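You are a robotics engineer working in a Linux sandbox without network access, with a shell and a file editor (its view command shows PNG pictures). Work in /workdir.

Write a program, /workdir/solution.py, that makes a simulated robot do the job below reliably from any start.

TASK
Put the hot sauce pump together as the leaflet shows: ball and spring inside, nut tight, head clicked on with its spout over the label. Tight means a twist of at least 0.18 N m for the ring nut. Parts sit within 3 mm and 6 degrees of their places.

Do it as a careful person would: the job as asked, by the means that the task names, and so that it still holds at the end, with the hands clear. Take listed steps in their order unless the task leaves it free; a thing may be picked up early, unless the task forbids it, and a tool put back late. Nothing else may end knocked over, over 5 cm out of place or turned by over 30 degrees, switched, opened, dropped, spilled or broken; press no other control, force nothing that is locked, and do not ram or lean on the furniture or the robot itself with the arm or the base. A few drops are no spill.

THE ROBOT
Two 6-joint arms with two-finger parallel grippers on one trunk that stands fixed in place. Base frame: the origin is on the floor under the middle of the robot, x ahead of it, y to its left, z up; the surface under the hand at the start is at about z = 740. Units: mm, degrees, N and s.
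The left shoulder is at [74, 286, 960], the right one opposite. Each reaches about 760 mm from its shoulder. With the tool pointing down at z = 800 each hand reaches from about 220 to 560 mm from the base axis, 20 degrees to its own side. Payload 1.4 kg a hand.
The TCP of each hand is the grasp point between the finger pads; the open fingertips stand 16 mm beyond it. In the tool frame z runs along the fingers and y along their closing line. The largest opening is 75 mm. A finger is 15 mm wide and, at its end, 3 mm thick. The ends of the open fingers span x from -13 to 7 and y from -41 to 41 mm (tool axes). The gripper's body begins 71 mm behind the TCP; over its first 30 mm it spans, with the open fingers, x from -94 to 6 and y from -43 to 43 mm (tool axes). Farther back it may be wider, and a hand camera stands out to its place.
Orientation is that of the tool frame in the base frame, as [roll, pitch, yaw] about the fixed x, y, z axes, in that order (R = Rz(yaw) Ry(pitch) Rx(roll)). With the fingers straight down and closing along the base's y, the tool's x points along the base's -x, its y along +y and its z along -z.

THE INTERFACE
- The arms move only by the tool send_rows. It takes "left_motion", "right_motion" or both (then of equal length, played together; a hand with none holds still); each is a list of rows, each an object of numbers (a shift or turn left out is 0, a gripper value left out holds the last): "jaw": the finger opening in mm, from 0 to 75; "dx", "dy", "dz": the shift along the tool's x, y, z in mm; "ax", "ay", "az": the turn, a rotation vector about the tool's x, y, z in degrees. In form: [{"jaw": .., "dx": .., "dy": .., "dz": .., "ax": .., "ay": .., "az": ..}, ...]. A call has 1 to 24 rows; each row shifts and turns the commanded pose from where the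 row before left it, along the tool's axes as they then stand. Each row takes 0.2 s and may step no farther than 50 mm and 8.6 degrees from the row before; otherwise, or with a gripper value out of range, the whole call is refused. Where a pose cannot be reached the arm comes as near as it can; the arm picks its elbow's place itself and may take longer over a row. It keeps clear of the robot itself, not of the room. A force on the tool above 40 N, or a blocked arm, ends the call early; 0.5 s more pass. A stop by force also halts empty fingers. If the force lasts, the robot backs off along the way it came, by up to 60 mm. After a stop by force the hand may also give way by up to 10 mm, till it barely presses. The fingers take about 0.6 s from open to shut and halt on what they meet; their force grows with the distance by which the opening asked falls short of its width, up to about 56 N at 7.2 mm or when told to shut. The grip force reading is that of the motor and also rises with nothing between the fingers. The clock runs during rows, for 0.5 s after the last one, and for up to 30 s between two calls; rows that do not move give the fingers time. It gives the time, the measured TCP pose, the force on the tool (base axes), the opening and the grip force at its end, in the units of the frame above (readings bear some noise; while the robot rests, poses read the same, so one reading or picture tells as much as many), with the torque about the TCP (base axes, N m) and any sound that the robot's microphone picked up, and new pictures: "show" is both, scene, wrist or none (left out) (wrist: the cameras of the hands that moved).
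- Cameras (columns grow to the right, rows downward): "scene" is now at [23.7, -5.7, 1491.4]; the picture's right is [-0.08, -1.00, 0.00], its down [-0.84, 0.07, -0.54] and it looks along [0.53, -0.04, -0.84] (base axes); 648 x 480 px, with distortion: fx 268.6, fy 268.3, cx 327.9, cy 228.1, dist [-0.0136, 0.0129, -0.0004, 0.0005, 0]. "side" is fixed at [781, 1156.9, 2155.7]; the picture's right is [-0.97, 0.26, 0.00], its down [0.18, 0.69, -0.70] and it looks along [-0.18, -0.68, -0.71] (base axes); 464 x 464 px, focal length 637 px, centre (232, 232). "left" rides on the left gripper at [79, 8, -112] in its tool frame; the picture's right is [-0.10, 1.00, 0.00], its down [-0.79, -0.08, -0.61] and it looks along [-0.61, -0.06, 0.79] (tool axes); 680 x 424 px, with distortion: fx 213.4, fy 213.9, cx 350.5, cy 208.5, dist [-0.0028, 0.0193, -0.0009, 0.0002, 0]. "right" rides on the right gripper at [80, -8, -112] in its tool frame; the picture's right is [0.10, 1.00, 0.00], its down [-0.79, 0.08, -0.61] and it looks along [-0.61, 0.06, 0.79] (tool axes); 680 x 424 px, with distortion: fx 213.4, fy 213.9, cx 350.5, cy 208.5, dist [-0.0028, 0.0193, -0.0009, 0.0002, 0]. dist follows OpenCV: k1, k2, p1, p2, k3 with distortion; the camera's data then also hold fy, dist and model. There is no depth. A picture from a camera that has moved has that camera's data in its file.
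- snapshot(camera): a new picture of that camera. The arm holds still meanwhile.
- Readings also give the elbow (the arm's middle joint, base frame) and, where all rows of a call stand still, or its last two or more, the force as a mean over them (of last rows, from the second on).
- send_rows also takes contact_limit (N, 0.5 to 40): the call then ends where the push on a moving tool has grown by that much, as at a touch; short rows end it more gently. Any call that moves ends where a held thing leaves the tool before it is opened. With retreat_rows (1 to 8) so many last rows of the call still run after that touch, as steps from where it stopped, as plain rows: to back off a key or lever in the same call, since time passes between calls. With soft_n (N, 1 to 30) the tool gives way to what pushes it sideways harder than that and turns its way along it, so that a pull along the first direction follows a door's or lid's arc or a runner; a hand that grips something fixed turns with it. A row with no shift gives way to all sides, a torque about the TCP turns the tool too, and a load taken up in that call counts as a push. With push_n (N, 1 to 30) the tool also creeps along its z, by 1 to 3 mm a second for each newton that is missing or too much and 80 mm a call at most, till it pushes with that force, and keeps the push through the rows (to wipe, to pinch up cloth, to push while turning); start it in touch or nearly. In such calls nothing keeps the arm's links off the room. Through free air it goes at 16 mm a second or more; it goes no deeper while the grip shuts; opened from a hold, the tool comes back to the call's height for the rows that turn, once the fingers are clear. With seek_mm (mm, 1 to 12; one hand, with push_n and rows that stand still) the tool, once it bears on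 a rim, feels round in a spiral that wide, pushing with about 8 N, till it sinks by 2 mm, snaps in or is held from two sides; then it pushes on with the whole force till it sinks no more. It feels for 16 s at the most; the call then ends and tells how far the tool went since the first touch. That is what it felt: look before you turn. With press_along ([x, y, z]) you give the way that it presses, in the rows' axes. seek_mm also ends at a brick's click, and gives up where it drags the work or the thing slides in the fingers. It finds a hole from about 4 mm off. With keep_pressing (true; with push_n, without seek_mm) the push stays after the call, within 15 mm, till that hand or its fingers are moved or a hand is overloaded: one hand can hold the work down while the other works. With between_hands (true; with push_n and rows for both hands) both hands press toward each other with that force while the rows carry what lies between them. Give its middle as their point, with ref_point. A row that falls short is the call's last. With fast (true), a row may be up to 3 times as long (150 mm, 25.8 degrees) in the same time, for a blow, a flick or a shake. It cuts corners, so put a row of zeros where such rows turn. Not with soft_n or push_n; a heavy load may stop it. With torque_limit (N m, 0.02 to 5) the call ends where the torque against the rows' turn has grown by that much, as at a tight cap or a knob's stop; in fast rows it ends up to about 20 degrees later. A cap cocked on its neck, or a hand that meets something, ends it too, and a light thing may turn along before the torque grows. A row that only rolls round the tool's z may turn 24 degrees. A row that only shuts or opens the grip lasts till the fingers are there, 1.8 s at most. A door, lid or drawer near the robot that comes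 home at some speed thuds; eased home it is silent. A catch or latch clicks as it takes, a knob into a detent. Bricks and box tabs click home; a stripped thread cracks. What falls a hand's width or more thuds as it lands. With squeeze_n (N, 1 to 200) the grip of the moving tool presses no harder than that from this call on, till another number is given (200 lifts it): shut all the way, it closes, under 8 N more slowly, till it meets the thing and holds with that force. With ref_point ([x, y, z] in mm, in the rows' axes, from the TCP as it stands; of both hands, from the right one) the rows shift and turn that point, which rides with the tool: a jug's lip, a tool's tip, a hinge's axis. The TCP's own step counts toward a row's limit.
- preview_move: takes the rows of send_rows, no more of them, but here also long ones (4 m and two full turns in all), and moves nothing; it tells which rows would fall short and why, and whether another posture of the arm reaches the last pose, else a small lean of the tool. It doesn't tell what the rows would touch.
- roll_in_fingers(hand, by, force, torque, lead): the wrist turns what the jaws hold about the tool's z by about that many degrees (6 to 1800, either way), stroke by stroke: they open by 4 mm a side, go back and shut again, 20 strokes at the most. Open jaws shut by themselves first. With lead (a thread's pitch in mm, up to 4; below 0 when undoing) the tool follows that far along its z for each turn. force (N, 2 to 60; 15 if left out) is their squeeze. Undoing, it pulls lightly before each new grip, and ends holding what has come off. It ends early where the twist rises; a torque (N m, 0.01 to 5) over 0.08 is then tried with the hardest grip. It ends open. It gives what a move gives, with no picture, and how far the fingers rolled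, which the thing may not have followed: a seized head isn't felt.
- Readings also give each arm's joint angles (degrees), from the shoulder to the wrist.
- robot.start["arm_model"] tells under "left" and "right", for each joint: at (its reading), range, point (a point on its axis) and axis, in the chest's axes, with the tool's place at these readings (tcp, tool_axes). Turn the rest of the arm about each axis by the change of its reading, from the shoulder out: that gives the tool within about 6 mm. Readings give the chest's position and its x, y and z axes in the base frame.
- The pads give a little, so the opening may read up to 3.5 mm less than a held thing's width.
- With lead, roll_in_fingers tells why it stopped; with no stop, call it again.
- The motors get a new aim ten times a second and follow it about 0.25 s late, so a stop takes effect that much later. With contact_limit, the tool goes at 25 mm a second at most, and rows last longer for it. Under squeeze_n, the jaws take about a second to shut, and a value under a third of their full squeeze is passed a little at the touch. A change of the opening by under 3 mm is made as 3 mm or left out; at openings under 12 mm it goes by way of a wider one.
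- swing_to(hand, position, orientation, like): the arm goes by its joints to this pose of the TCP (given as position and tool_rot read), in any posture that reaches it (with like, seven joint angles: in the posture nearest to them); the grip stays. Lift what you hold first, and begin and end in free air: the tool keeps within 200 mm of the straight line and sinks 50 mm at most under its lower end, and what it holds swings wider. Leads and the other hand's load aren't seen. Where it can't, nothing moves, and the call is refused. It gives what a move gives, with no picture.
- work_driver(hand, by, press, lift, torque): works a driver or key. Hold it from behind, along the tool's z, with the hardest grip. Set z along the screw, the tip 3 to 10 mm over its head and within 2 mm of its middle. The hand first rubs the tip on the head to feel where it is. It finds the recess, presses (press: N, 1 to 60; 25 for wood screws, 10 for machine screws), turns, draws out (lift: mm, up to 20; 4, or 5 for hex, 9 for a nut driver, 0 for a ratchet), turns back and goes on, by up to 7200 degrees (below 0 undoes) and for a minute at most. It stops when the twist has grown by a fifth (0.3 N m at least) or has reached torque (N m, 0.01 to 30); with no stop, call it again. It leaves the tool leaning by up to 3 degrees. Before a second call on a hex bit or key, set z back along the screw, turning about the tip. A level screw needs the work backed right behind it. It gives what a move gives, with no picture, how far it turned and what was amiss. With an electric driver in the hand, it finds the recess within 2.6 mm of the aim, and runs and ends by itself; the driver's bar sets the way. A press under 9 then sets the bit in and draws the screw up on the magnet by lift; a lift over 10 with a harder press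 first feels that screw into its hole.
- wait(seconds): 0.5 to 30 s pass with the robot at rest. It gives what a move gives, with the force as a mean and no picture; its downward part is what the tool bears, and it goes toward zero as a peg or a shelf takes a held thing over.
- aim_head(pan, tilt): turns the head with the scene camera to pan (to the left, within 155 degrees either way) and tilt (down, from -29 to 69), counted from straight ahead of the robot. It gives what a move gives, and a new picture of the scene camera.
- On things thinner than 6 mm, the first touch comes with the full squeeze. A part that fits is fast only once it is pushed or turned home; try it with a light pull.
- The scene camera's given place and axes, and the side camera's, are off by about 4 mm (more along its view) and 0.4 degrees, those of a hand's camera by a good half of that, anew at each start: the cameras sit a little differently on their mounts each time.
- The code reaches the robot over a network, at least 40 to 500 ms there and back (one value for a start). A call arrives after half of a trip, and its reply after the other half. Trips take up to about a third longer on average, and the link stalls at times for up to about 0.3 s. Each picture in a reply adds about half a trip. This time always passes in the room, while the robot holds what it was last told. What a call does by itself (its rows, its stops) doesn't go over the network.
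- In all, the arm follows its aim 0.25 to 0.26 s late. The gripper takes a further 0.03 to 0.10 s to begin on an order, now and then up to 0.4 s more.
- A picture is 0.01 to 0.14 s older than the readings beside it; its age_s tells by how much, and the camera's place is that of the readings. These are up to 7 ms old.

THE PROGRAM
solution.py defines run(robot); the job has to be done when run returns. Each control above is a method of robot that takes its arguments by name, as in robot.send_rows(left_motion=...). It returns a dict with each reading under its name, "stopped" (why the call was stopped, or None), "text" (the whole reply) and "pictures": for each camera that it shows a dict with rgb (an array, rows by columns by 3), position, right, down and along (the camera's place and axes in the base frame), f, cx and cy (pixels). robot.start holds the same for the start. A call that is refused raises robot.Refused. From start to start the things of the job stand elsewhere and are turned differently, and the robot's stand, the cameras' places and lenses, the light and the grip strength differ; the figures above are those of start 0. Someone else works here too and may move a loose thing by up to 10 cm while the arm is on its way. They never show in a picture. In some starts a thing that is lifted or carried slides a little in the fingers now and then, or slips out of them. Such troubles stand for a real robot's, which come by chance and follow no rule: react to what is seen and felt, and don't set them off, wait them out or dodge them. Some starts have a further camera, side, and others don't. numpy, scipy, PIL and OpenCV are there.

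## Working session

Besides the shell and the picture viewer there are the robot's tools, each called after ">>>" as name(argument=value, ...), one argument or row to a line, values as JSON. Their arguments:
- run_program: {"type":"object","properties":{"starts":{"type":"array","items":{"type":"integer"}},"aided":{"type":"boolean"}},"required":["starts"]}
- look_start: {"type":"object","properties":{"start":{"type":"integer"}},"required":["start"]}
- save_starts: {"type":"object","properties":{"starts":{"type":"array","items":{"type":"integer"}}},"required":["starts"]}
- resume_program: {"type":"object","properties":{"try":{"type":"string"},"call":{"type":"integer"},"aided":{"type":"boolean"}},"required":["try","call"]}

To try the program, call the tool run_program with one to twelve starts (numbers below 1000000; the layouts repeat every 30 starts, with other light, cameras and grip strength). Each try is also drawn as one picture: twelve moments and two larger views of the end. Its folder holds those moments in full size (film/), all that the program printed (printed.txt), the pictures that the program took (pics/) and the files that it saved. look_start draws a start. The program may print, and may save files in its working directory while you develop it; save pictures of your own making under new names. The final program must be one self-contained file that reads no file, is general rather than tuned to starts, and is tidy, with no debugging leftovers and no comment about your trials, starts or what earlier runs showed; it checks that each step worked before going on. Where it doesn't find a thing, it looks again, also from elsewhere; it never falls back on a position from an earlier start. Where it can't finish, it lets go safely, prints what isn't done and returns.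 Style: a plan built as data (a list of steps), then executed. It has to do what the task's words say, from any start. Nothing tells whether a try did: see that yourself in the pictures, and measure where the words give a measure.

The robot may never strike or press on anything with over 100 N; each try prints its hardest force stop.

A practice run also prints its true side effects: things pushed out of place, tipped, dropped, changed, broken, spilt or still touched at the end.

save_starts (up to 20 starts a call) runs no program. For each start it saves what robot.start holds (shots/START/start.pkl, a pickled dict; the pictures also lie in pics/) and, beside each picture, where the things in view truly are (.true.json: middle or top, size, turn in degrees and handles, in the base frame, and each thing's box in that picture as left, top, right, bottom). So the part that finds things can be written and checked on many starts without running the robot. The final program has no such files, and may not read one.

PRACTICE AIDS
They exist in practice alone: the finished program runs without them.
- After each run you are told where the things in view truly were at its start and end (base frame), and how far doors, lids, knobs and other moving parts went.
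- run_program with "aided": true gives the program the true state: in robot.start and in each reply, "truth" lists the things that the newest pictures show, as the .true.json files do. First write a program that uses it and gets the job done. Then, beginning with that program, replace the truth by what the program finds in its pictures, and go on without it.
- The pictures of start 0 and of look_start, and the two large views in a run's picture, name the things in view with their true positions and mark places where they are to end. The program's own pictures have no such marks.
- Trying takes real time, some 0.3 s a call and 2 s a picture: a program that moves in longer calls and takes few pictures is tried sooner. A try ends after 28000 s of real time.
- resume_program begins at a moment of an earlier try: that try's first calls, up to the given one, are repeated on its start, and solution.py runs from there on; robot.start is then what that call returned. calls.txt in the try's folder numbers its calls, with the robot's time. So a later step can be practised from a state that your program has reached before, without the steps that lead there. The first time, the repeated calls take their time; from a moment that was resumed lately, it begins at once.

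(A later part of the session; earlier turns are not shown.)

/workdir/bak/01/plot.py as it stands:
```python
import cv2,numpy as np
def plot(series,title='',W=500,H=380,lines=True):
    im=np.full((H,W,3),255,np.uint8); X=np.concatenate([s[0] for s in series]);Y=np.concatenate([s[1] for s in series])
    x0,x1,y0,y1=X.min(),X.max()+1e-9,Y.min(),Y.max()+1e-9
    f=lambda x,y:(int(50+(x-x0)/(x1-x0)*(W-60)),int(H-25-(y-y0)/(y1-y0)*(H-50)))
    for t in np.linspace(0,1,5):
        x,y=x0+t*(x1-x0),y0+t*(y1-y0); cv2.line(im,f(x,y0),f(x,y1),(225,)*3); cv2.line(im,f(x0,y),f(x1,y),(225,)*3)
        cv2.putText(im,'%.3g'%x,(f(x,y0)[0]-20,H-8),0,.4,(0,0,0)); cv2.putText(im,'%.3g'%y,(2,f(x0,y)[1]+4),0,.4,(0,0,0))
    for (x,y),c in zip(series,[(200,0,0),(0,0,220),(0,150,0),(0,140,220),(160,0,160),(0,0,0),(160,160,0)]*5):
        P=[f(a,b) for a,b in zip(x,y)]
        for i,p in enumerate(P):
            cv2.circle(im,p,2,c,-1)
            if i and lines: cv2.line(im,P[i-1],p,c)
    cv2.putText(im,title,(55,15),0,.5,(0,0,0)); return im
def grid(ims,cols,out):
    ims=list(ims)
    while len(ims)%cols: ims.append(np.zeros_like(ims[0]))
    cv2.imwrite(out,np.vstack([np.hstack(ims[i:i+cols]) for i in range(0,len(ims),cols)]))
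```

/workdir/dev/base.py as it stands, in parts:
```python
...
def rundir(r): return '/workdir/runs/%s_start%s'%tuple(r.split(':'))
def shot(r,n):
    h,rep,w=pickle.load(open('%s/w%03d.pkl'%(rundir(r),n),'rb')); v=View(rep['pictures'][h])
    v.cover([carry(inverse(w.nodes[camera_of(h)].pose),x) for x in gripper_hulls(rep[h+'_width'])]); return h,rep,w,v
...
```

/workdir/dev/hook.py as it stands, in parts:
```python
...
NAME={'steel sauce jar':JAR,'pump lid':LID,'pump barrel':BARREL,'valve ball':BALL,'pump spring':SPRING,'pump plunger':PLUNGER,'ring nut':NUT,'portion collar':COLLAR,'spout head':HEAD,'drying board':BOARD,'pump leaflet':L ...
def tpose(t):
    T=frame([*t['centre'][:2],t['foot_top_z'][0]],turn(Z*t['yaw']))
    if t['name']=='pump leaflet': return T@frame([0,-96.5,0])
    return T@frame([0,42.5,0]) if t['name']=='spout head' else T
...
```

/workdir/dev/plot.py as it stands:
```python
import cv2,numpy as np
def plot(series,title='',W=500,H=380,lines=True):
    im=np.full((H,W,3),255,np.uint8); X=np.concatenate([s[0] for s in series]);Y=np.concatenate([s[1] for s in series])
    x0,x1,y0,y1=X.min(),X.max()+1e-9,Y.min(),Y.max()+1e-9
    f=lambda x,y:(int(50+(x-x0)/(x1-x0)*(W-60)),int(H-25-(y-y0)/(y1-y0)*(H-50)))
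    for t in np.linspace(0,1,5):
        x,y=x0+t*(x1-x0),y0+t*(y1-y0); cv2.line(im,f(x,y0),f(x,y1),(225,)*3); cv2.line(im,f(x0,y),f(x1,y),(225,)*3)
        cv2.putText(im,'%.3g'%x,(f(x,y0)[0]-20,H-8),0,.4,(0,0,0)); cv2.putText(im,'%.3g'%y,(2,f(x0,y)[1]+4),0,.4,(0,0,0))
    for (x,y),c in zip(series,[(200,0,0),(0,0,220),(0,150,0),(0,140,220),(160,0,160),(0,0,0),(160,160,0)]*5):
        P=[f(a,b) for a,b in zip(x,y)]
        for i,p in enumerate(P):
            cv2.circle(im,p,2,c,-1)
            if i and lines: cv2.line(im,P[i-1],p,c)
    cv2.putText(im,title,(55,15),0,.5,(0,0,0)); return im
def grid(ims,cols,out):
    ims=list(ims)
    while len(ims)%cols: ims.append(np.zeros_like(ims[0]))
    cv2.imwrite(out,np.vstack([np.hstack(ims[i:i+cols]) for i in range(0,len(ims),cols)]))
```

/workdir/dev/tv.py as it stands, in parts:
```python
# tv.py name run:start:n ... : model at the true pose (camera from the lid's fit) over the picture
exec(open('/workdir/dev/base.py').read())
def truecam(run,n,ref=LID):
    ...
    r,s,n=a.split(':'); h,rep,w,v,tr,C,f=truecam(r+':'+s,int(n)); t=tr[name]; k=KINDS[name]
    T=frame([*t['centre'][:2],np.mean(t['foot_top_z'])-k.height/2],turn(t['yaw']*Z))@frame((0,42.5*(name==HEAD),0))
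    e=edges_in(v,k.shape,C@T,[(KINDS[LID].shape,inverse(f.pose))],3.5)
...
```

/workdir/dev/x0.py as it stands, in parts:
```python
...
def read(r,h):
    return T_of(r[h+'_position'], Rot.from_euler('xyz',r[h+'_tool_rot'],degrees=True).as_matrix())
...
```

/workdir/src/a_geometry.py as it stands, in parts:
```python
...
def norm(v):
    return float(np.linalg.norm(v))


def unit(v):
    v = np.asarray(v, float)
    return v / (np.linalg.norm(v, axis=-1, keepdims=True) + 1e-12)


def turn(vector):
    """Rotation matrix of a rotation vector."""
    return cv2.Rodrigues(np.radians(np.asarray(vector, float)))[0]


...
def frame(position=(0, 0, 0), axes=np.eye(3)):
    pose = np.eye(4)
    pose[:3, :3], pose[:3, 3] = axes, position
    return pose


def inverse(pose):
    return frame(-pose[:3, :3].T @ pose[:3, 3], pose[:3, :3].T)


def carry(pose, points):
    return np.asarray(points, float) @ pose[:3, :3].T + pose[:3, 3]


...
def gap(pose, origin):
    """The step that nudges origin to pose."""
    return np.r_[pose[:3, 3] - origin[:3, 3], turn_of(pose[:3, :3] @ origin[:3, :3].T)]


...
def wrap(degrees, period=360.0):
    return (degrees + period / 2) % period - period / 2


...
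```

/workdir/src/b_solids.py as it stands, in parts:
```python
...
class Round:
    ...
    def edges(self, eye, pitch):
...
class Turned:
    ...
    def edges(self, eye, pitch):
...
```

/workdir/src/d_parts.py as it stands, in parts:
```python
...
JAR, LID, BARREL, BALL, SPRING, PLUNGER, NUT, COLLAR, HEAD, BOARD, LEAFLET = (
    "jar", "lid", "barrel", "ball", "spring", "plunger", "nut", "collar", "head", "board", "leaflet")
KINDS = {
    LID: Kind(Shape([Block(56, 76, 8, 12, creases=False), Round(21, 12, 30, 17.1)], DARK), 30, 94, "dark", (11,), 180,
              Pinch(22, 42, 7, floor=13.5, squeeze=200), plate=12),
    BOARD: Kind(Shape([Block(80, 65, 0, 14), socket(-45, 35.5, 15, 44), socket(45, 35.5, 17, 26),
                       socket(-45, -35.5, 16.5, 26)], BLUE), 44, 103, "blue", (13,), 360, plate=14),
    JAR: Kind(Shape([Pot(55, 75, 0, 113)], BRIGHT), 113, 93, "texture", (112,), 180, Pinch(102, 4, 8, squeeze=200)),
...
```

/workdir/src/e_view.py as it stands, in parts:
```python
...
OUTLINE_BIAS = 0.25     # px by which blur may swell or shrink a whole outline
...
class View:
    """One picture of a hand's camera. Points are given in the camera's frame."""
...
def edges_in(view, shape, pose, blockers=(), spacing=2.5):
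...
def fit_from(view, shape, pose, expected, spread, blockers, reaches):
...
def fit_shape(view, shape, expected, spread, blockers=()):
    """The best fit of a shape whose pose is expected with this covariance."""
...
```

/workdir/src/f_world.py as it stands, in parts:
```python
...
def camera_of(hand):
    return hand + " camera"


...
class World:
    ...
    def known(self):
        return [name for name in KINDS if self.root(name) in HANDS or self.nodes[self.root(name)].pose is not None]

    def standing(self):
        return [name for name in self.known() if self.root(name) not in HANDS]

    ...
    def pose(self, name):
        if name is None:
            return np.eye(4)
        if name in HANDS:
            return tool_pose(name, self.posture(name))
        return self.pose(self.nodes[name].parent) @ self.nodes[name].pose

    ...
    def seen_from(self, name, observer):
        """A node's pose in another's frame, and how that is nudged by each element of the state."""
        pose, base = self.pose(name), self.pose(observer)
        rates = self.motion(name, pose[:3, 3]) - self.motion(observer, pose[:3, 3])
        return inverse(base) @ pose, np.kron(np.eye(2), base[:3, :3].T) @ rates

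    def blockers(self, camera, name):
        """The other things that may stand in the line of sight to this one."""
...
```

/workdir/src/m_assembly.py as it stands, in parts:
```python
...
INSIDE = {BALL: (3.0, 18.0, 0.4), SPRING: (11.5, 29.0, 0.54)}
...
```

View /workdir/v/a.png

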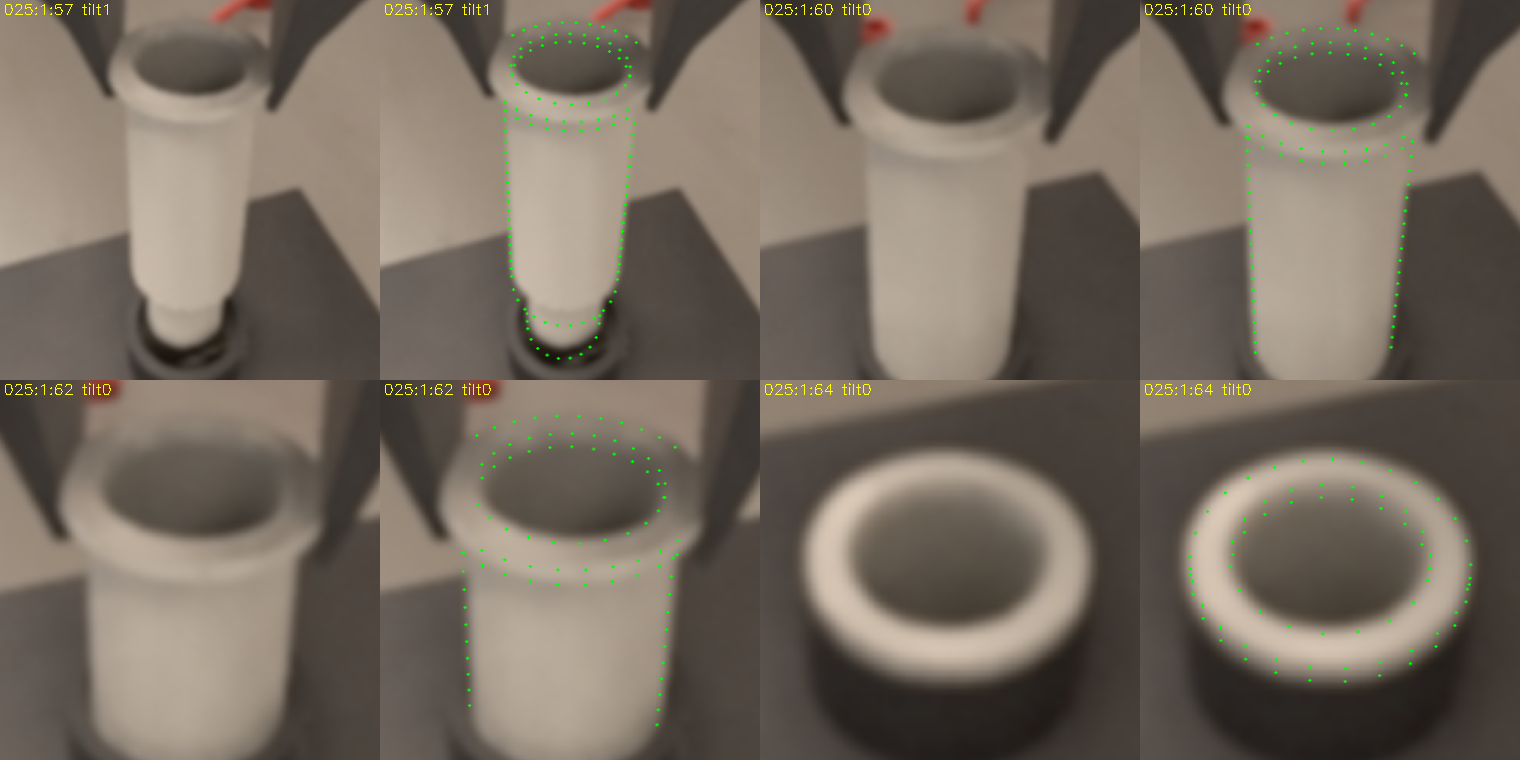

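```bash
cd /workdir && cat > dev/ds.py <<'EOF'
# builds dev/ds_<name>.pkl : (tag, picture, free mask, true pose in the camera, blockers, held, up)
exec(open('/workdir/dev/base.py').read())
out={}
for run in sys.argv[1:]:
    N=len(glob.glob(rundir(run)+'/w*.pkl')); last={}
    for n in range(13,N+1):
        h,rep,w=pickle.load(open('%s/w%03d.pkl'%(rundir(run),n),'rb')); tr={NAME.get(t['name']):t for t in rep.get('truth',[])}; v=None
        cam=inverse(w.pose(camera_of(h))) ; ref={}
        for name in (BARREL,PLUNGER,SPRING,COLLAR,NUT,HEAD,BALL):
            if name not in tr or name not in w.known() or (tr[name]['tilt']>1 and name!=BALL): continue
            t=tr[name]; k=KINDS[name]; P=cam@w.pose(name); d=norm(carry(P,k.height/2*Z))
            if d>260 or (name in INSIDE and w.nodes[name].parent in KINDS): continue
            if v is None: v=shot(run,n)[3]
            T=frame([*t['centre'][:2],np.mean(t['foot_top_z'])-k.height/2],turn(t['yaw']*Z))@frame((0,42.5*(name==HEAD),0))
            held=w.nodes[name].parent==h; Q=None
            for r in (LID,BOARD):
                if r in tr and r in w.standing() and not tr[r]['tilt'] and norm((cam@w.pose(r))[:3,3])<300 and norm(tpose(tr[r])[:2,3]-T[:2,3])<170 and Q is None:
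                    if r not in ref:
                        ex,rates=w.seen_from(r,camera_of(h)); sp=rates@w.cov@rates.T+np.diag([2,2,2,.2,.2,.2])**2
                        ref[r]=fit_shape(v,KINDS[r].shape,ex,sp,w.blockers(camera_of(h),r))
                    f=ref[r]
                    if f.score>.55 and f.edges.share>.5:
                        L=tpose(tr[r])
                        if abs(wrap(gap(L,w.pose(r))[5]))>90: L=L@frame(axes=turn(180*Z))
                        Q=f.pose@inverse(L)@T; kind=r
            if Q is None and w.nodes[name].parent is None and t['foot_top_z'][0]<760: Q=P; kind='table'
            if Q is None or norm((Q-P)[:3,3])>12: continue
            e=edges_in(v,k.shape,Q,w.blockers(camera_of(h),name),6.)
            if e.share<.3: continue
            key=(name,held,kind)
            if key in last and norm((last[key]-Q)[:3,3])<6 and n%3: continue
            last[key]=Q
            out.setdefault(name,[]).append(('%s:%d %s%s'%(run,n,kind,' held'*held),rep['pictures'][h],v.free,Q,w.blockers(camera_of(h),name),held))
for name,v in out.items():
    pickle.dump(v,open('dev/ds_%s.pkl'%name,'wb')); import collections; print(name,collections.Counter(x[0].split(' ',1)[1] for x in v))
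EOF
time python dev/ds.py 019:0 020:0 025:0 025:1 025:2 025:4
cat > dev/cs.py <<'EOF'
# calibrate a shape
exec(open('/workdir/dev/base.py').read())
def load(name,most=70):
    D=pickle.load(open('dev/ds_%s.pkl'%name,'rb')); out=[]
    for tag,pic,free,Q,bl,held in D[::max(1,round(len(D)/most))]:
        v=View(pic); v.free=free; out.append((tag,v,Q,bl,held))
    return out
def spread(Q,lat,ray,tilt,table=False):
    r=unit(Q[:3,3]); S=np.diag([lat,lat,lat,tilt,tilt,tilt])**2; S[:3,:3]+=np.outer(r,r)*(ray**2-lat**2)
    if table: up=Q[:3,2]; S[:3,:3]=np.eye(3)*9-np.outer(up,up)*(9-.04)
    return S
def pinned(D,shape):
    global OUTLINE_BIAS
    return [fit_from(v,shape,Q,Q,spread(Q,1.,.2,.25,'table' in tag),bl,[1.4,1,1]) for tag,v,Q,bl,held in D]
def report(D,shape,h):
    R={}
    for tag,v,Q,bl,held in D:
        if 'table' in tag: Q=fit_from(v,shape,Q,Q,spread(Q,1.,.2,.25,True),bl,[1.4,1,1]).pose
        f=fit_from(v,shape,Q,Q,spread(Q,2,6,4),bl,[1.4,1,1,1]); up=Q[:3,2]; r=unit(carry(Q,h/2*Z)); fw=unit(r-up*(r@up)); e=carry(f.pose,h/2*Z)-carry(Q,h/2*Z)
        R.setdefault(tag.split(' ',1)[1],[]).append((f.score,e@r,e@np.cross(np.cross(up,fw),r),e@np.cross(up,fw),math.degrees(f.pose[:3,2]@fw)))
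    for k,x in R.items(): x=np.array(x); print('  %-11s n%2d score %.2f  ray %+.1f±%.1f  vert %+.1f±%.1f side %+.1f±%.1f lean %+.1f±%.1f'%(k,len(x),x[:,0].mean(),*[q for i in (1,2,3,4) for q in (np.median(x[:,i]),x[:,i].std())]))
def tune(D,make,p,steps=(.4,.2),fixed=()):
    p=dict(p); sc=lambda p:np.mean([f.score for f in pinned(D,make(**p))])
    for s in steps:
        for k in p:
            if k in fixed: continue
            xs=p[k]+s*np.array([-2,-1,0,1,2]); ys=[sc(p|{k:x}) for x in xs]; a,b,_=np.polyfit(xs-p[k],ys,2)
            p[k]=round(float(p[k]+np.clip(-b/2/a,-2*s,2*s) if a<0 else xs[np.argmax(ys)]),2)
        print(p,'%.3f'%sc(p),flush=True)
    return p
EOF
cat > /tmp/c1.py <<'EOF'
exec(open('/workdir/dev/cs.py').read())
for n in (BARREL,PLUNGER,SPRING,COLLAR,NUT,HEAD,BALL):
    print(n); report(load(n,200),KINDS[n].shape,KINDS[n].height)
EOF
python /tmp/c1.py
```

```text
barrel Counter({'lid': 108, 'table': 31, 'lid held': 22, 'board': 6, 'board held': 2})
plunger Counter({'table': 36, 'lid': 25, 'board': 12, 'lid held': 3, 'board held': 2})
nut Counter({'table': 37, 'lid held': 11, 'lid': 6})
spring Counter({'table': 45, 'board': 26, 'board held': 5, 'lid': 3})
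ball Counter({'table': 32, 'lid held': 11, 'board': 6, 'board held': 1})
collar Counter({'table': 36, 'lid': 9})
head Counter({'table': 17, 'lid held': 2})
barrel
real	0m53.483s
user	0m47.954s
sys	0m4.165s
Traceback (most recent call last):
  File "/tmp/c1.py", line 3, in <module>
    print(n); report(load(n,200),KINDS[n].shape,KINDS[n].height)
              ~~~~~~^^^^^^^^^^^^^^^^^^^^^^^^^^^^^^^^^^^^^^^^^^^^
  File "<string>", line 19, in report
  File "<string>", line 9, in spread
numpy._core._exceptions._UFuncOutputCastingError: Cannot cast ufunc 'add' output from dtype('float64') to dtype('int64') with casting rule 'same_kind'
```

```bash
cd /workdir && ls && wc -l src/* && cat src/a_geometry.py src/b_solids.py src/c_kinematics.py src/d_parts.py
```

```text
bak
build.sh
dev
pics
runs
shots
solution.py
src
start0
tab.py
v
    92 src/a_geometry.py
   259 src/b_solids.py
   132 src/c_kinematics.py
    66 src/d_parts.py
   195 src/e_view.py
   170 src/f_world.py
   143 src/g_rig.py
   316 src/h_plan.py
    68 src/i_eyes.py
   219 src/j_find.py
   163 src/k_scout.py
   201 src/l_handling.py
   280 src/m_assembly.py
    58 src/n_main.py
  2362 total
import copy
import itertools
import math
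from dataclasses import dataclass
from functools import cached_property, partial

import cv2
import numpy as np
from scipy import ndimage
from scipy.spatial.transform import Rotation

# --------------------------------------------------------------------------- geometry (mm, degrees)

X, Y, Z = np.eye(3)
TABLE = 740.0


def norm(v):
    return float(np.linalg.norm(v))


def unit(v):
    v = np.asarray(v, float)
    return v / (np.linalg.norm(v, axis=-1, keepdims=True) + 1e-12)


def turn(vector):
    """Rotation matrix of a rotation vector."""
    return cv2.Rodrigues(np.radians(np.asarray(vector, float)))[0]


def turn_of(matrix):
    """Rotation vector of a rotation matrix."""
    return Rotation.from_matrix(matrix[:3, :3]).as_rotvec(degrees=True)


def frame(position=(0, 0, 0), axes=np.eye(3)):
    pose = np.eye(4)
    pose[:3, :3], pose[:3, 3] = axes, position
    return pose


def inverse(pose):
    return frame(-pose[:3, :3].T @ pose[:3, 3], pose[:3, :3].T)


def carry(pose, points):
    return np.asarray(points, float) @ pose[:3, :3].T + pose[:3, 3]


def moved(pose, shift):
    return frame(pose[:3, 3] + shift, pose[:3, :3])


def nudged(pose, step):
    """The pose shifted by step[:3] and turned about its own origin by step[3:], in the outer axes."""
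    return frame(pose[:3, 3] + step[:3], turn(step[3:]) @ pose[:3, :3])


def gap(pose, origin):
    """The step that nudges origin to pose."""
    return np.r_[pose[:3, 3] - origin[:3, 3], turn_of(pose[:3, :3] @ origin[:3, :3].T)]


def swing_onto(a, b):
    """The shortest rotation that takes direction a to direction b."""
    axis = np.cross(a, b)
    if norm(axis) < 1e-9:
        axis = np.cross(a, X if abs(unit(a)[0]) < 0.9 else Y)
    return turn(unit(axis) * angle_between(a, b))


def angle_between(a, b):
    return math.degrees(math.atan2(norm(np.cross(a, b)), np.dot(a, b)))


def bearing(v):
    return math.degrees(math.atan2(v[1], v[0]))


def toward(degrees):
    return np.array([math.cos(math.radians(degrees)), math.sin(math.radians(degrees)), 0.0])


def wrap(degrees, period=360.0):
    return (degrees + period / 2) % period - period / 2


def flat(v):
    return np.array([v[0], v[1], 0.0])


# --------------------------------------------------------------------------- solids and their edges
# edges(eye) gives points, tangents, outward directions and whether each point lies on the outline
# (1: unless the thing itself lies behind it, 2: always);
# depth(eye, ends) gives how far each sight line from the eye to an end runs through the solid;
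# distance(points) gives how far each point lies outside it.


def span_between(origin, step, low, high):
    step = np.where(np.abs(step) < 1e-9, 1e-9, step)
    a, b = (low - origin) / step, (high - origin) / step
    return np.minimum(a, b), np.maximum(a, b)


def span_within(origin, step, radius):
    a = np.einsum("ij,ij->i", step, step) + 1e-12
    b = step @ origin
    root = np.sqrt(np.maximum(b * b - a * (origin @ origin - radius ** 2), 0))
    return (-b - root) / a, (-b + root) / a


def overlap(*spans):
    low, high = 0.0, 1.0
    for a, b in spans:
        low, high = np.maximum(low, a), np.minimum(high, b)
    return np.maximum(high - low, 0)


def outside_of(*excesses):
    return np.sqrt(sum(np.maximum(e, 0) ** 2 for e in excesses)) + np.minimum(np.max(excesses, axis=0), 0)


def spokes(count):
    a = (np.arange(count) + 0.5) * 2 * math.pi / count
    return np.c_[np.cos(a), np.sin(a), np.zeros(count)]


def segment(a, b, outward, outline, pitch):
    count = max(2, int(norm(b - a) / pitch))
    share = (np.arange(count)[:, None] + 0.5) / count
    return a + share * (b - a), np.tile(unit(b - a), (count, 1)), np.tile(outward, (count, 1)), np.full(count, int(outline))


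@dataclass
class Round:
    """A cylinder along z, with a bore if that is given."""
    radius: float
    low: float
    high: float
    bore: float = 0.0
    rims: str = "low high"
    at: np.ndarray = None

    def edges(self, eye, pitch):
        found = []
        for name, z, up in (("low", self.low, -1), ("high", self.high, 1)):
            for radius, side in ((self.radius, 1), (self.bore, -1)):
                if radius and name in self.rims:
                    out = spokes(max(12, int(2 * math.pi * radius / pitch)))
                    points = radius * out + z * Z
                    wall_seen = side * np.einsum("ij,ij->i", out, eye - points) > 0
                    face_seen = up * (eye[2] - z) > 0
                    outward = side * out if face_seen else np.tile(up * Z, (len(out), 1))
                    keep = wall_seen | face_seen
                    found.append((points[keep], np.cross(Z, out)[keep], outward[keep], (wall_seen != face_seen)[keep] + 0))
        away = norm(eye[:2])
        if away > self.radius:
            for side in (-1, 1):
                out = toward(bearing(eye) + side * math.degrees(math.acos(self.radius / away)))
                found.append(segment(self.radius * out + self.low * Z, self.radius * out + self.high * Z, out, True, pitch))
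        return found

    def depth(self, eye, ends):
        step = ends - eye
        spans = [span_between(eye[2], step[:, 2], self.low, self.high), span_within(eye[:2], step[:, :2], self.radius)]
        inside = overlap(*spans)
        if self.bore:
            inside = inside - overlap(*spans, span_within(eye[:2], step[:, :2], self.bore))
        return inside * np.linalg.norm(step, axis=1)

    def distance(self, points):
        x, y, z = np.moveaxis(points, -1, 0)
        return outside_of(np.hypot(x, y) - self.radius, np.maximum(self.low - z, z - self.high))


@dataclass
class Turned:
    """A smooth body about the z axis, of which only the outline shows. Its profile lists radius and height."""
    profile: tuple
    at: np.ndarray = None

    def edges(self, eye, pitch):
        profile, found = np.array(self.profile, float), []
        normals = unit(np.diff(profile, axis=0)[:, ::-1] * (1, -1))
        grazing = (normals * (profile[:-1] - (0, eye[2]))).sum(1) / (normals[:, 0] * norm(eye[:2]) + 1e-9)
        limits = np.arccos(np.clip(grazing, -1, 1))

        def around(angles, pair):
            angles = np.atleast_1d(angles) + math.atan2(eye[1], eye[0])
            return np.c_[pair[0] * np.cos(angles), pair[0] * np.sin(angles), np.full(len(angles), pair[1])]

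        for i, side in itertools.product(range(len(normals)), (1, -1)):
            if 0 < limits[i] < math.pi:
                ends = [around(side * limits[i], pair)[0] for pair in (profile[i], profile[i + 1], normals[i])]
                found.append(segment(*ends, True, pitch))
            if i and limits[i] != limits[i - 1] and np.linalg.det(normals[i - 1:i + 1]) > 0:
                count = math.ceil(abs(limits[i] - limits[i - 1]) * profile[i, 0] / pitch)
                angles = side * (limits[i - 1] + (limits[i] - limits[i - 1]) * (np.arange(count) + 0.5) / count)
                outward = around(angles, unit(normals[i] + normals[i - 1]))
                found.append((around(angles, profile[i]), np.cross(Z, around(angles, (1, 0))), outward, np.full(count, 1)))
        return found

    @cached_property
    def core(self):
        return [Round(min(a[0], b[0]), a[1], b[1]) for a, b in zip(self.profile, self.profile[1:]) if b[1] > a[1]]

    def depth(self, eye, ends):
        return sum(piece.depth(eye, ends) for piece in self.core)

    def distance(self, points):
        return np.min([piece.distance(points) for piece in self.core], axis=0) - 1


@dataclass
class Block:
    """A box about the z axis."""
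    half_x: float
    half_y: float
    low: float
    high: float
    creases: bool = True
    at: np.ndarray = None

    def edges(self, eye, pitch):
        low, high = np.array([-self.half_x, -self.half_y, self.low]), np.array([self.half_x, self.half_y, self.high])
        seen, found = (eye < low, eye > high), []
        for along, i, j in ((0, 1, 2), (1, 0, 2), (2, 0, 1)):
            for m, n in ((0, 0), (0, 1), (1, 0), (1, 1)):
                if seen[m][i] + 0 + seen[n][j] in ((1, 2) if self.creases else (1,)):
                    a, outward = low.copy(), np.zeros(3)
                    a[i], a[j] = (low, high)[m][i], (low, high)[n][j]
                    b = a.copy()
                    b[along] = high[along]
                    outward[i if seen[n][j] else j] = 2 * (m if seen[n][j] else n) - 1
                    found.append(segment(a, b, outward, seen[m][i] != seen[n][j], 1.5 * pitch))
        return found

    def spans(self, eye, step, inset=0.0):
        halves = (self.half_x - inset, self.half_y - inset)
        return [span_between(eye[2], step[:, 2], self.low, self.high)] + [
            span_between(eye[i], step[:, i], -half, half) for i, half in enumerate(halves)]

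    def depth(self, eye, ends):
        return overlap(*self.spans(eye, ends - eye)) * np.linalg.norm(ends - eye, axis=1)

    def across(self, points):
        return outside_of(np.abs(points[..., 0]) - self.half_x, np.abs(points[..., 1]) - self.half_y)

    def distance(self, points):
        return outside_of(self.across(points), np.maximum(self.low - points[..., 2], points[..., 2] - self.high))


@dataclass
class Pot(Block):
    """An open box with rounded corners, whose rim shows as a bright line."""
    wall: float = 3.0
    corner: float = 4.5

    def edges(self, eye, pitch):
        half, found = np.array([self.half_x, self.half_y, 0.0]), []
        for out, along in ((X, Y), (-X, Y), (Y, X), (-Y, X)):
            run = (half - self.corner - 2) * along
            for inset, z, outward, on_rim in ((0, self.high, out, True), (self.wall, self.high, -out, True),
                                              (self.wall, self.low + 4.5, -out, False), (0.3, self.low + 0.7, out - Z, False)):
                middle = (half - inset) * out + z * Z
                found.append(segment(middle - run, middle + run, outward, 2 * on_rim, 1.5 * pitch))
        for signs in ((1, 1, 0), (1, -1, 0), (-1, 1, 0), (-1, -1, 0)):
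            middle = (half - self.corner) * signs
            sides = Round(self.corner, self.low + 4, self.high - 4, rims="").edges(eye - middle, 1.5 * pitch)
            found += [(p + middle, t, o, 0 * outline) for p, t, o, outline in sides if (o[0] * signs >= 0).all()]
        return found

    def depth(self, eye, ends):
        step, cut = ends - eye, self.half_x + self.half_y - self.corner
        spans = self.spans(eye, step) + [span_between(eye @ d, step @ d, -cut, cut) for d in (X + Y, X - Y)]
        return (overlap(*spans) - overlap(*spans, *self.spans(eye, step, self.wall))) * np.linalg.norm(step, axis=1)

    def across(self, points):
        return np.abs(super().across(points) + self.wall / 2) - self.wall / 2


@dataclass
class Sphere:
    radius: float
    at: np.ndarray = None

    def edges(self, eye, pitch):
        sine = self.radius / norm(eye)
        ring = spokes(max(12, int(2 * math.pi * self.radius / pitch))) @ swing_onto(Z, eye).T
        out = sine * unit(eye) + math.sqrt(max(1 - sine ** 2, 0)) * ring
        return [(self.radius * out, np.cross(unit(eye), ring), out, np.full(len(out), 1))]

    def depth(self, eye, ends):
        step = ends - eye
        return overlap(span_within(eye, step, self.radius)) * np.linalg.norm(step, axis=1)

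    def distance(self, points):
        return np.linalg.norm(points, axis=-1) - self.radius


@dataclass
class Wires:
    """Bare edges that hide nothing: each a start, an end and an outward direction."""
    lines: list
    at: np.ndarray = None

    def edges(self, eye, pitch):
        return [segment(a, b, outward, True, pitch) for a, b, outward in self.lines]

    def depth(self, eye, ends):
        return np.zeros(len(ends))


PLAIN, DARK, BRIGHT, RED, BLUE = (0, 0, 0), (-1, -1, -1), (1, 1, 1), (1, -0.7, -0.7), (-1, 0, 0.8)
WIRY = None


@dataclass
class Shape:
    """The solids of one thing. Its tint is the way its colour differs from what is usually behind it;
    a wiry thing stands out only by its texture."""
    solids: list
    tint: tuple = PLAIN

    def edges(self, eye, pitch):
        found = []
        for solid in self.solids:
            if solid.at is None:
                found += solid.edges(eye, pitch)
            else:
                axes = solid.at[:3, :3].T
                found += [(carry(solid.at, p), t @ axes, o @ axes, outline)
                          for p, t, o, outline in solid.edges(carry(inverse(solid.at), eye), pitch)]
        return [np.concatenate(column) for column in zip(*found)]

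    def depth(self, eye, ends):
        total = np.zeros(len(ends))
        for solid in self.solids:
            if solid.at is None:
                total += solid.depth(eye, ends)
            else:
                back = inverse(solid.at)
                total += solid.depth(carry(back, eye), carry(back, ends))
        return total

    def distance(self, points):
        return np.min([solid.distance(points if solid.at is None else carry(inverse(solid.at), points))
                       for solid in self.solids], axis=0)


# --------------------------------------------------------------------------- the arms' build

HANDS = ("left", "right")
MIRROR = {"left": -1, "right": 1}
SHOULDER = {"left": np.array([60.0, 300.0, 959.6]), "right": np.array([60.0, -300.0, 959.6])}
JOINT_LOW = np.array([-148.0, -88.0, 2.0, -88.0, 2.0, -118.0])
JOINT_HIGH = np.array([173.0, 118.0, 175.0, 88.0, 178.0, 118.0])
JOINT_ZERO = np.array([0.0, 0.0, 0.0, 0.0, 90.0, 0.0])
JOINT_AXIS = (2, 1, 1, 1, 0, 2)
LINK = np.array([(0, 0, 0), (20.5, 0, 0), (0, 0, 264), (-60, 0, 244.9), (0, 0, 74), (0, 0, 166)], float)
TCP_OFFSET = np.array([44.0, 0.0, 0.0])
FINGER_TIP = 16.0
FINGER_BACK = 6.0
# A finger's sections in the tool frame: z, its thickness, and x of its slanted edge.
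FINGER = np.array([(16, 3.0, -2.0), (13, 3.6, -5.2), (6, 4.9, -11.9), (-4, 6.5, -19.6), (-15, 9.2, -26.4),
                   (-30, 15.8, -36.4), (-45, 22.0, -47.5), (-71, 32.0, -94.0)])
FINGER_CORNERS = np.array([(FINGER_BACK, 0, FINGER_TIP), (FINGER[0, 2], 0, FINGER_TIP)])


def about(axis, degrees):
    """Rotation matrices about x, y or z (0, 1, 2), for any array of angles."""
    a = np.radians(degrees)
    i, j = (axis + 1) % 3, (axis + 2) % 3
    m = np.zeros(np.shape(a) + (3, 3))
    m[..., axis, axis] = 1
    m[..., i, i] = m[..., j, j] = np.cos(a)
    m[..., j, i], m[..., i, j] = np.sin(a), -np.sin(a)
    return m


def frames(positions, axes):
    poses = np.zeros(np.broadcast_shapes(np.shape(positions)[:-1], np.shape(axes)[:-2]) + (4, 4))
    poses[..., :3, :3], poses[..., :3, 3], poses[..., 3, 3] = axes, positions, 1
    return poses


def joint_sign(hand, index):
    return 1 if JOINT_AXIS[index] == 1 else MIRROR[hand]


def joint_frames(hand, joints):
    """Place and axes of each joint, for any array of postures."""
    joints = np.asarray(joints, float)
    place, axes, found = SHOULDER[hand], np.eye(3), []
    for i, axis in enumerate(JOINT_AXIS):
        place = place + axes @ LINK[i]
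        axes = axes @ about(axis, joint_sign(hand, i) * (joints[..., i] - JOINT_ZERO[i]))
        found.append((place, axes))
    return found


def tool_pose(hand, joints):
    place, axes = joint_frames(hand, joints)[-1]
    return frames(place + axes @ TCP_OFFSET, axes)


def posture_for(hand, poses):
    """Joint angles for any array of tool poses; not-a-number where a pose is out of reach."""
    axes = poses[..., :3, :3]
    wrist = poses[..., :3, 3] - axes @ (TCP_OFFSET + LINK[5]) - SHOULDER[hand]
    heading = np.degrees(np.arctan2(wrist[..., 1], wrist[..., 0]))
    axes = about(2, -heading) @ axes
    side = -np.degrees(np.arcsin(np.clip(axes[..., 1, 2], -1, 1)))
    pitch = np.arctan2(axes[..., 0, 2], axes[..., 2, 2]) % (2 * math.pi)
    rest = about(0, -side) @ about(1, -np.degrees(pitch)) @ axes
    roll = np.degrees(np.arctan2(rest[..., 1, 0], rest[..., 0, 0]))
    out = np.hypot(wrist[..., 0], wrist[..., 1]) - LINK[1, 0] - LINK[4, 2] * np.sin(pitch)
    up = wrist[..., 2] - LINK[4, 2] * np.cos(pitch)
    upper, fore = norm(LINK[2]), norm(LINK[3])
    cosine = (out ** 2 + up ** 2 - upper ** 2 - fore ** 2) / (2 * upper * fore)
    bend = np.arccos(np.where(np.abs(cosine) <= 1, cosine, np.nan))
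    shoulder = np.degrees(np.arctan2(out, up) - np.arctan2(fore * np.sin(bend), upper + fore * np.cos(bend)))
    elbow = np.degrees(bend + math.atan2(-LINK[3, 0], LINK[3, 2]))
    m = MIRROR[hand]
    return np.stack([m * heading, shoulder, elbow, np.degrees(pitch) - shoulder - elbow, 90 + m * side, m * roll], -1)


def room_in_joints(joints):
    """Degrees to the nearest joint stop or to a straight elbow; far below zero when out of reach."""
    room = np.minimum(joints - JOINT_LOW, JOINT_HIGH - joints).min(-1)
    return np.nan_to_num(np.minimum(room, (joints[..., 2] - 22.0) / 2), nan=-90.0)


def pointing(heading, tilt):
    """Tool axes with the fingers down, leaning by tilt toward the heading, and the camera behind them."""
    return about(2, heading) @ about(1, -np.asarray(tilt, float)) @ np.diag([-1.0, 1.0, -1.0])


def finger_outline(opening):
    """The fingers' edges as the hand's own camera sees them."""
    lines = []
    for side in (-1, 1):
        back = [np.array([FINGER_BACK, side * (opening / 2 + thick), z]) for z, thick, _ in FINGER[1:-1]]
        slant = [np.array([x, side * opening / 2, z]) for z, _, x in FINGER[1:-1]]
        lines += [(a, b, side * Y) for a, b in zip(back, back[1:])]
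        lines += [(a, b, -side * Y) for a, b in zip(slant, slant[1:])]
    return Shape([Wires(lines)], DARK)


def gripper_hulls(opening):
    """Corner points of convex pieces that cover the gripper, in the tool frame."""
    hulls = [np.array([(x, y, z) for x in (-94, 8) for y in (-50, 50) for z in (-68, -100)], float)]
    for side in (-1, 1):
        rings = [[(FINGER_BACK, side * opening / 2, z), (FINGER_BACK, side * (opening / 2 + thick), z),
                  (x, side * opening / 2, z)] for z, thick, x in FINGER]
        hulls += [np.array(a + b) for a, b in zip(rings, rings[1:])]
    return hulls


def hand_spheres(opening):
    """Centres and radii of spheres that cover the fingers, the gripper's body and the camera, in the tool frame."""
    spheres = []
    for z in (14, 9, 3, -4, -12, -21, -31, -43, -57):
        thick, slant = (np.interp(-z, -FINGER[:, 0], FINGER[:, i]) for i in (1, 2))
        r = thick / 2
        for x in np.linspace(FINGER_BACK - r, slant + r, 2 if z > 0 else 3):
            spheres += [(x, side * (opening / 2 + r), z, r - min(z, 0) / 15) for side in (-1, 1)]
    spheres += [(x, y, -86, 22) for x in (-78, -44, -10) for y in (-40, 0, 40)]
    spheres += [(-44, 0, -120, 45), (-44, 0, -166, 48), (20, 0, -128, 22), (52, 0, -128, 20)]
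    spheres += [(87, y, -118, 20) for y in (-14, 14)]
    return np.array(spheres, float)


def arm_spheres(hand, joints, spheres):
    """Centres, for any array of postures, and radii of the given tool-frame spheres and of those along the arm."""
    chain = joint_frames(hand, joints)
    place, axes = chain[-1]
    on_tool = place[..., None, :] + (spheres[:, :3] + TCP_OFFSET) @ np.swapaxes(axes, -1, -2)
    on_links = [chain[3][0] + share * (chain[2][0] - chain[3][0]) for share in (0, 0.25, 0.5, 0.75, 1)]
    return np.concatenate([on_tool, np.stack(on_links, -2)], -2), np.r_[spheres[:, 3], np.full(len(on_links), 55.0)]


# --------------------------------------------------------------------------- the things of the job
# Each thing's frame has its origin at the middle of its foot and z up along its axis.


@dataclass
class Pinch:
    height: float               # where on the thing's axis the pads take it
    width: float
    depth: float                # how far behind the fingertips that point lies
    floor: float = 1.0          # the fingertips stay above this height
    squeeze: float = 30.0


@dataclass
class Kind:
    shape: Shape
    height: float
    radius: float
    cue: str                    # what makes it stand out from the table
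    levels: tuple               # the heights at which that cue is looked for, the lowest first
    symmetry: float = 0.0       # the turn about z that maps it onto itself; 0: any
    pinch: Pinch = None
    lying: tuple = None         # on its side: how high its foot's middle lies, and the angle of its axis to the vertical
    side_pinch: Pinch = None    # how it is taken then
    plate: float = 0.0          # the height of a flat top on which other things may stand


def tube(start, end, radius):
    start, end = np.array(start, float), np.array(end, float)
    return Round(radius, 0, norm(end - start), rims="", at=frame(start, swing_onto(Z, end - start)))


def socket(x, y, radius, top):
    return Round(radius, 14, top, radius - 3, rims="high", at=frame((x, y, 0)))


JAR, LID, BARREL, BALL, SPRING, PLUNGER, NUT, COLLAR, HEAD, BOARD, LEAFLET = (
    "jar", "lid", "barrel", "ball", "spring", "plunger", "nut", "collar", "head", "board", "leaflet")
KINDS = {
    LID: Kind(Shape([Block(56, 76, 8, 12, creases=False), Round(21, 12, 30, 17.1)], DARK), 30, 94, "dark", (11,), 180,
              Pinch(22, 42, 7, floor=13.5, squeeze=200), plate=12),
    BOARD: Kind(Shape([Block(80, 65, 0, 14), socket(-45, 35.5, 15, 44), socket(45, 35.5, 17, 26),
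                       socket(-45, -35.5, 16.5, 26)], BLUE), 44, 103, "blue", (13,), 360, plate=14),
    JAR: Kind(Shape([Pot(55, 75, 0, 113)], BRIGHT), 113, 93, "texture", (112,), 180, Pinch(102, 4, 8, squeeze=200)),
    LEAFLET: Kind(Shape([Block(210, 25, 0, 306, at=frame(axes=turn(-30 * X)) @ frame(25 * Y)),
                         Block(225, 120, 0, 5, at=frame(115 * Y))]), 265, 290, "white", (8,), 360),
    NUT: Kind(Shape([Round(25, 0, 20.6, 7.9)], DARK), 21, 25, "dark", (18,), pinch=Pinch(11, 50, 7, floor=2, squeeze=45)),
    HEAD: Kind(Shape([Turned(((0, 0), (16, 0), (16, 13.5), (18.5, 19.4), (19.1, 25.5), (12, 28.3), (0, 29))),
                      tube((0, -19, 19.5), (0, -88, 21.5), 6), tube((0, -100, 14), (0, -100, 3), 5)], RED),
               29, 105, "red", (21,), 360, Pinch(22, 38, 10, squeeze=200)),
    COLLAR: Kind(Shape([Round(12, 0, 14, 8.3)], RED), 14, 12, "red", (9,), pinch=Pinch(7, 24, 5.5, floor=0),
                 lying=(12, 90), side_pinch=Pinch(7, 24, 5, floor=0)),
    BARREL: Kind(Shape([Round(11.8, 0, 25, rims="low"), Round(16.2, 25, 101.5, 14.2, rims="low"),
                        Round(19.8, 101.5, 104, 14.2)]), 104, 20, "texture", (10, 102.5, 102.5),
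                 pinch=Pinch(102.7, 39.6, 8, squeeze=40), lying=(14.9, 87.3), side_pinch=Pinch(55, 32.4, 8)),
    PLUNGER: Kind(Shape([Round(13, 0, 15), Round(6.9, 15, 81, rims="high")]), 81, 13, "texture", (10, 45, 76),
                  pinch=Pinch(66, 13.8, 10, squeeze=40), lying=(13.3, 94.5), side_pinch=Pinch(48, 13.8, 5, squeeze=40)),
    SPRING: Kind(Shape([Round(11.5, 0, 40)], WIRY), 40, 11.5, "texture", (8, 32), pinch=Pinch(31, 23, 9),
                 lying=(11.5, 90), side_pinch=Pinch(22, 23, 7)),
    BALL: Kind(Shape([Sphere(7, frame((0, 0, 7)))], WIRY), 14, 7, "texture", (7,),
               pinch=Pinch(7, 14, 4.5, floor=-1, squeeze=20)),
}
BULKY = (LID, BOARD, JAR, LEAFLET)
LABEL = np.array([(x, -75, z) for x in np.linspace(-36, 36, 9) for z in (55, 62, 71, 78)], float)
```

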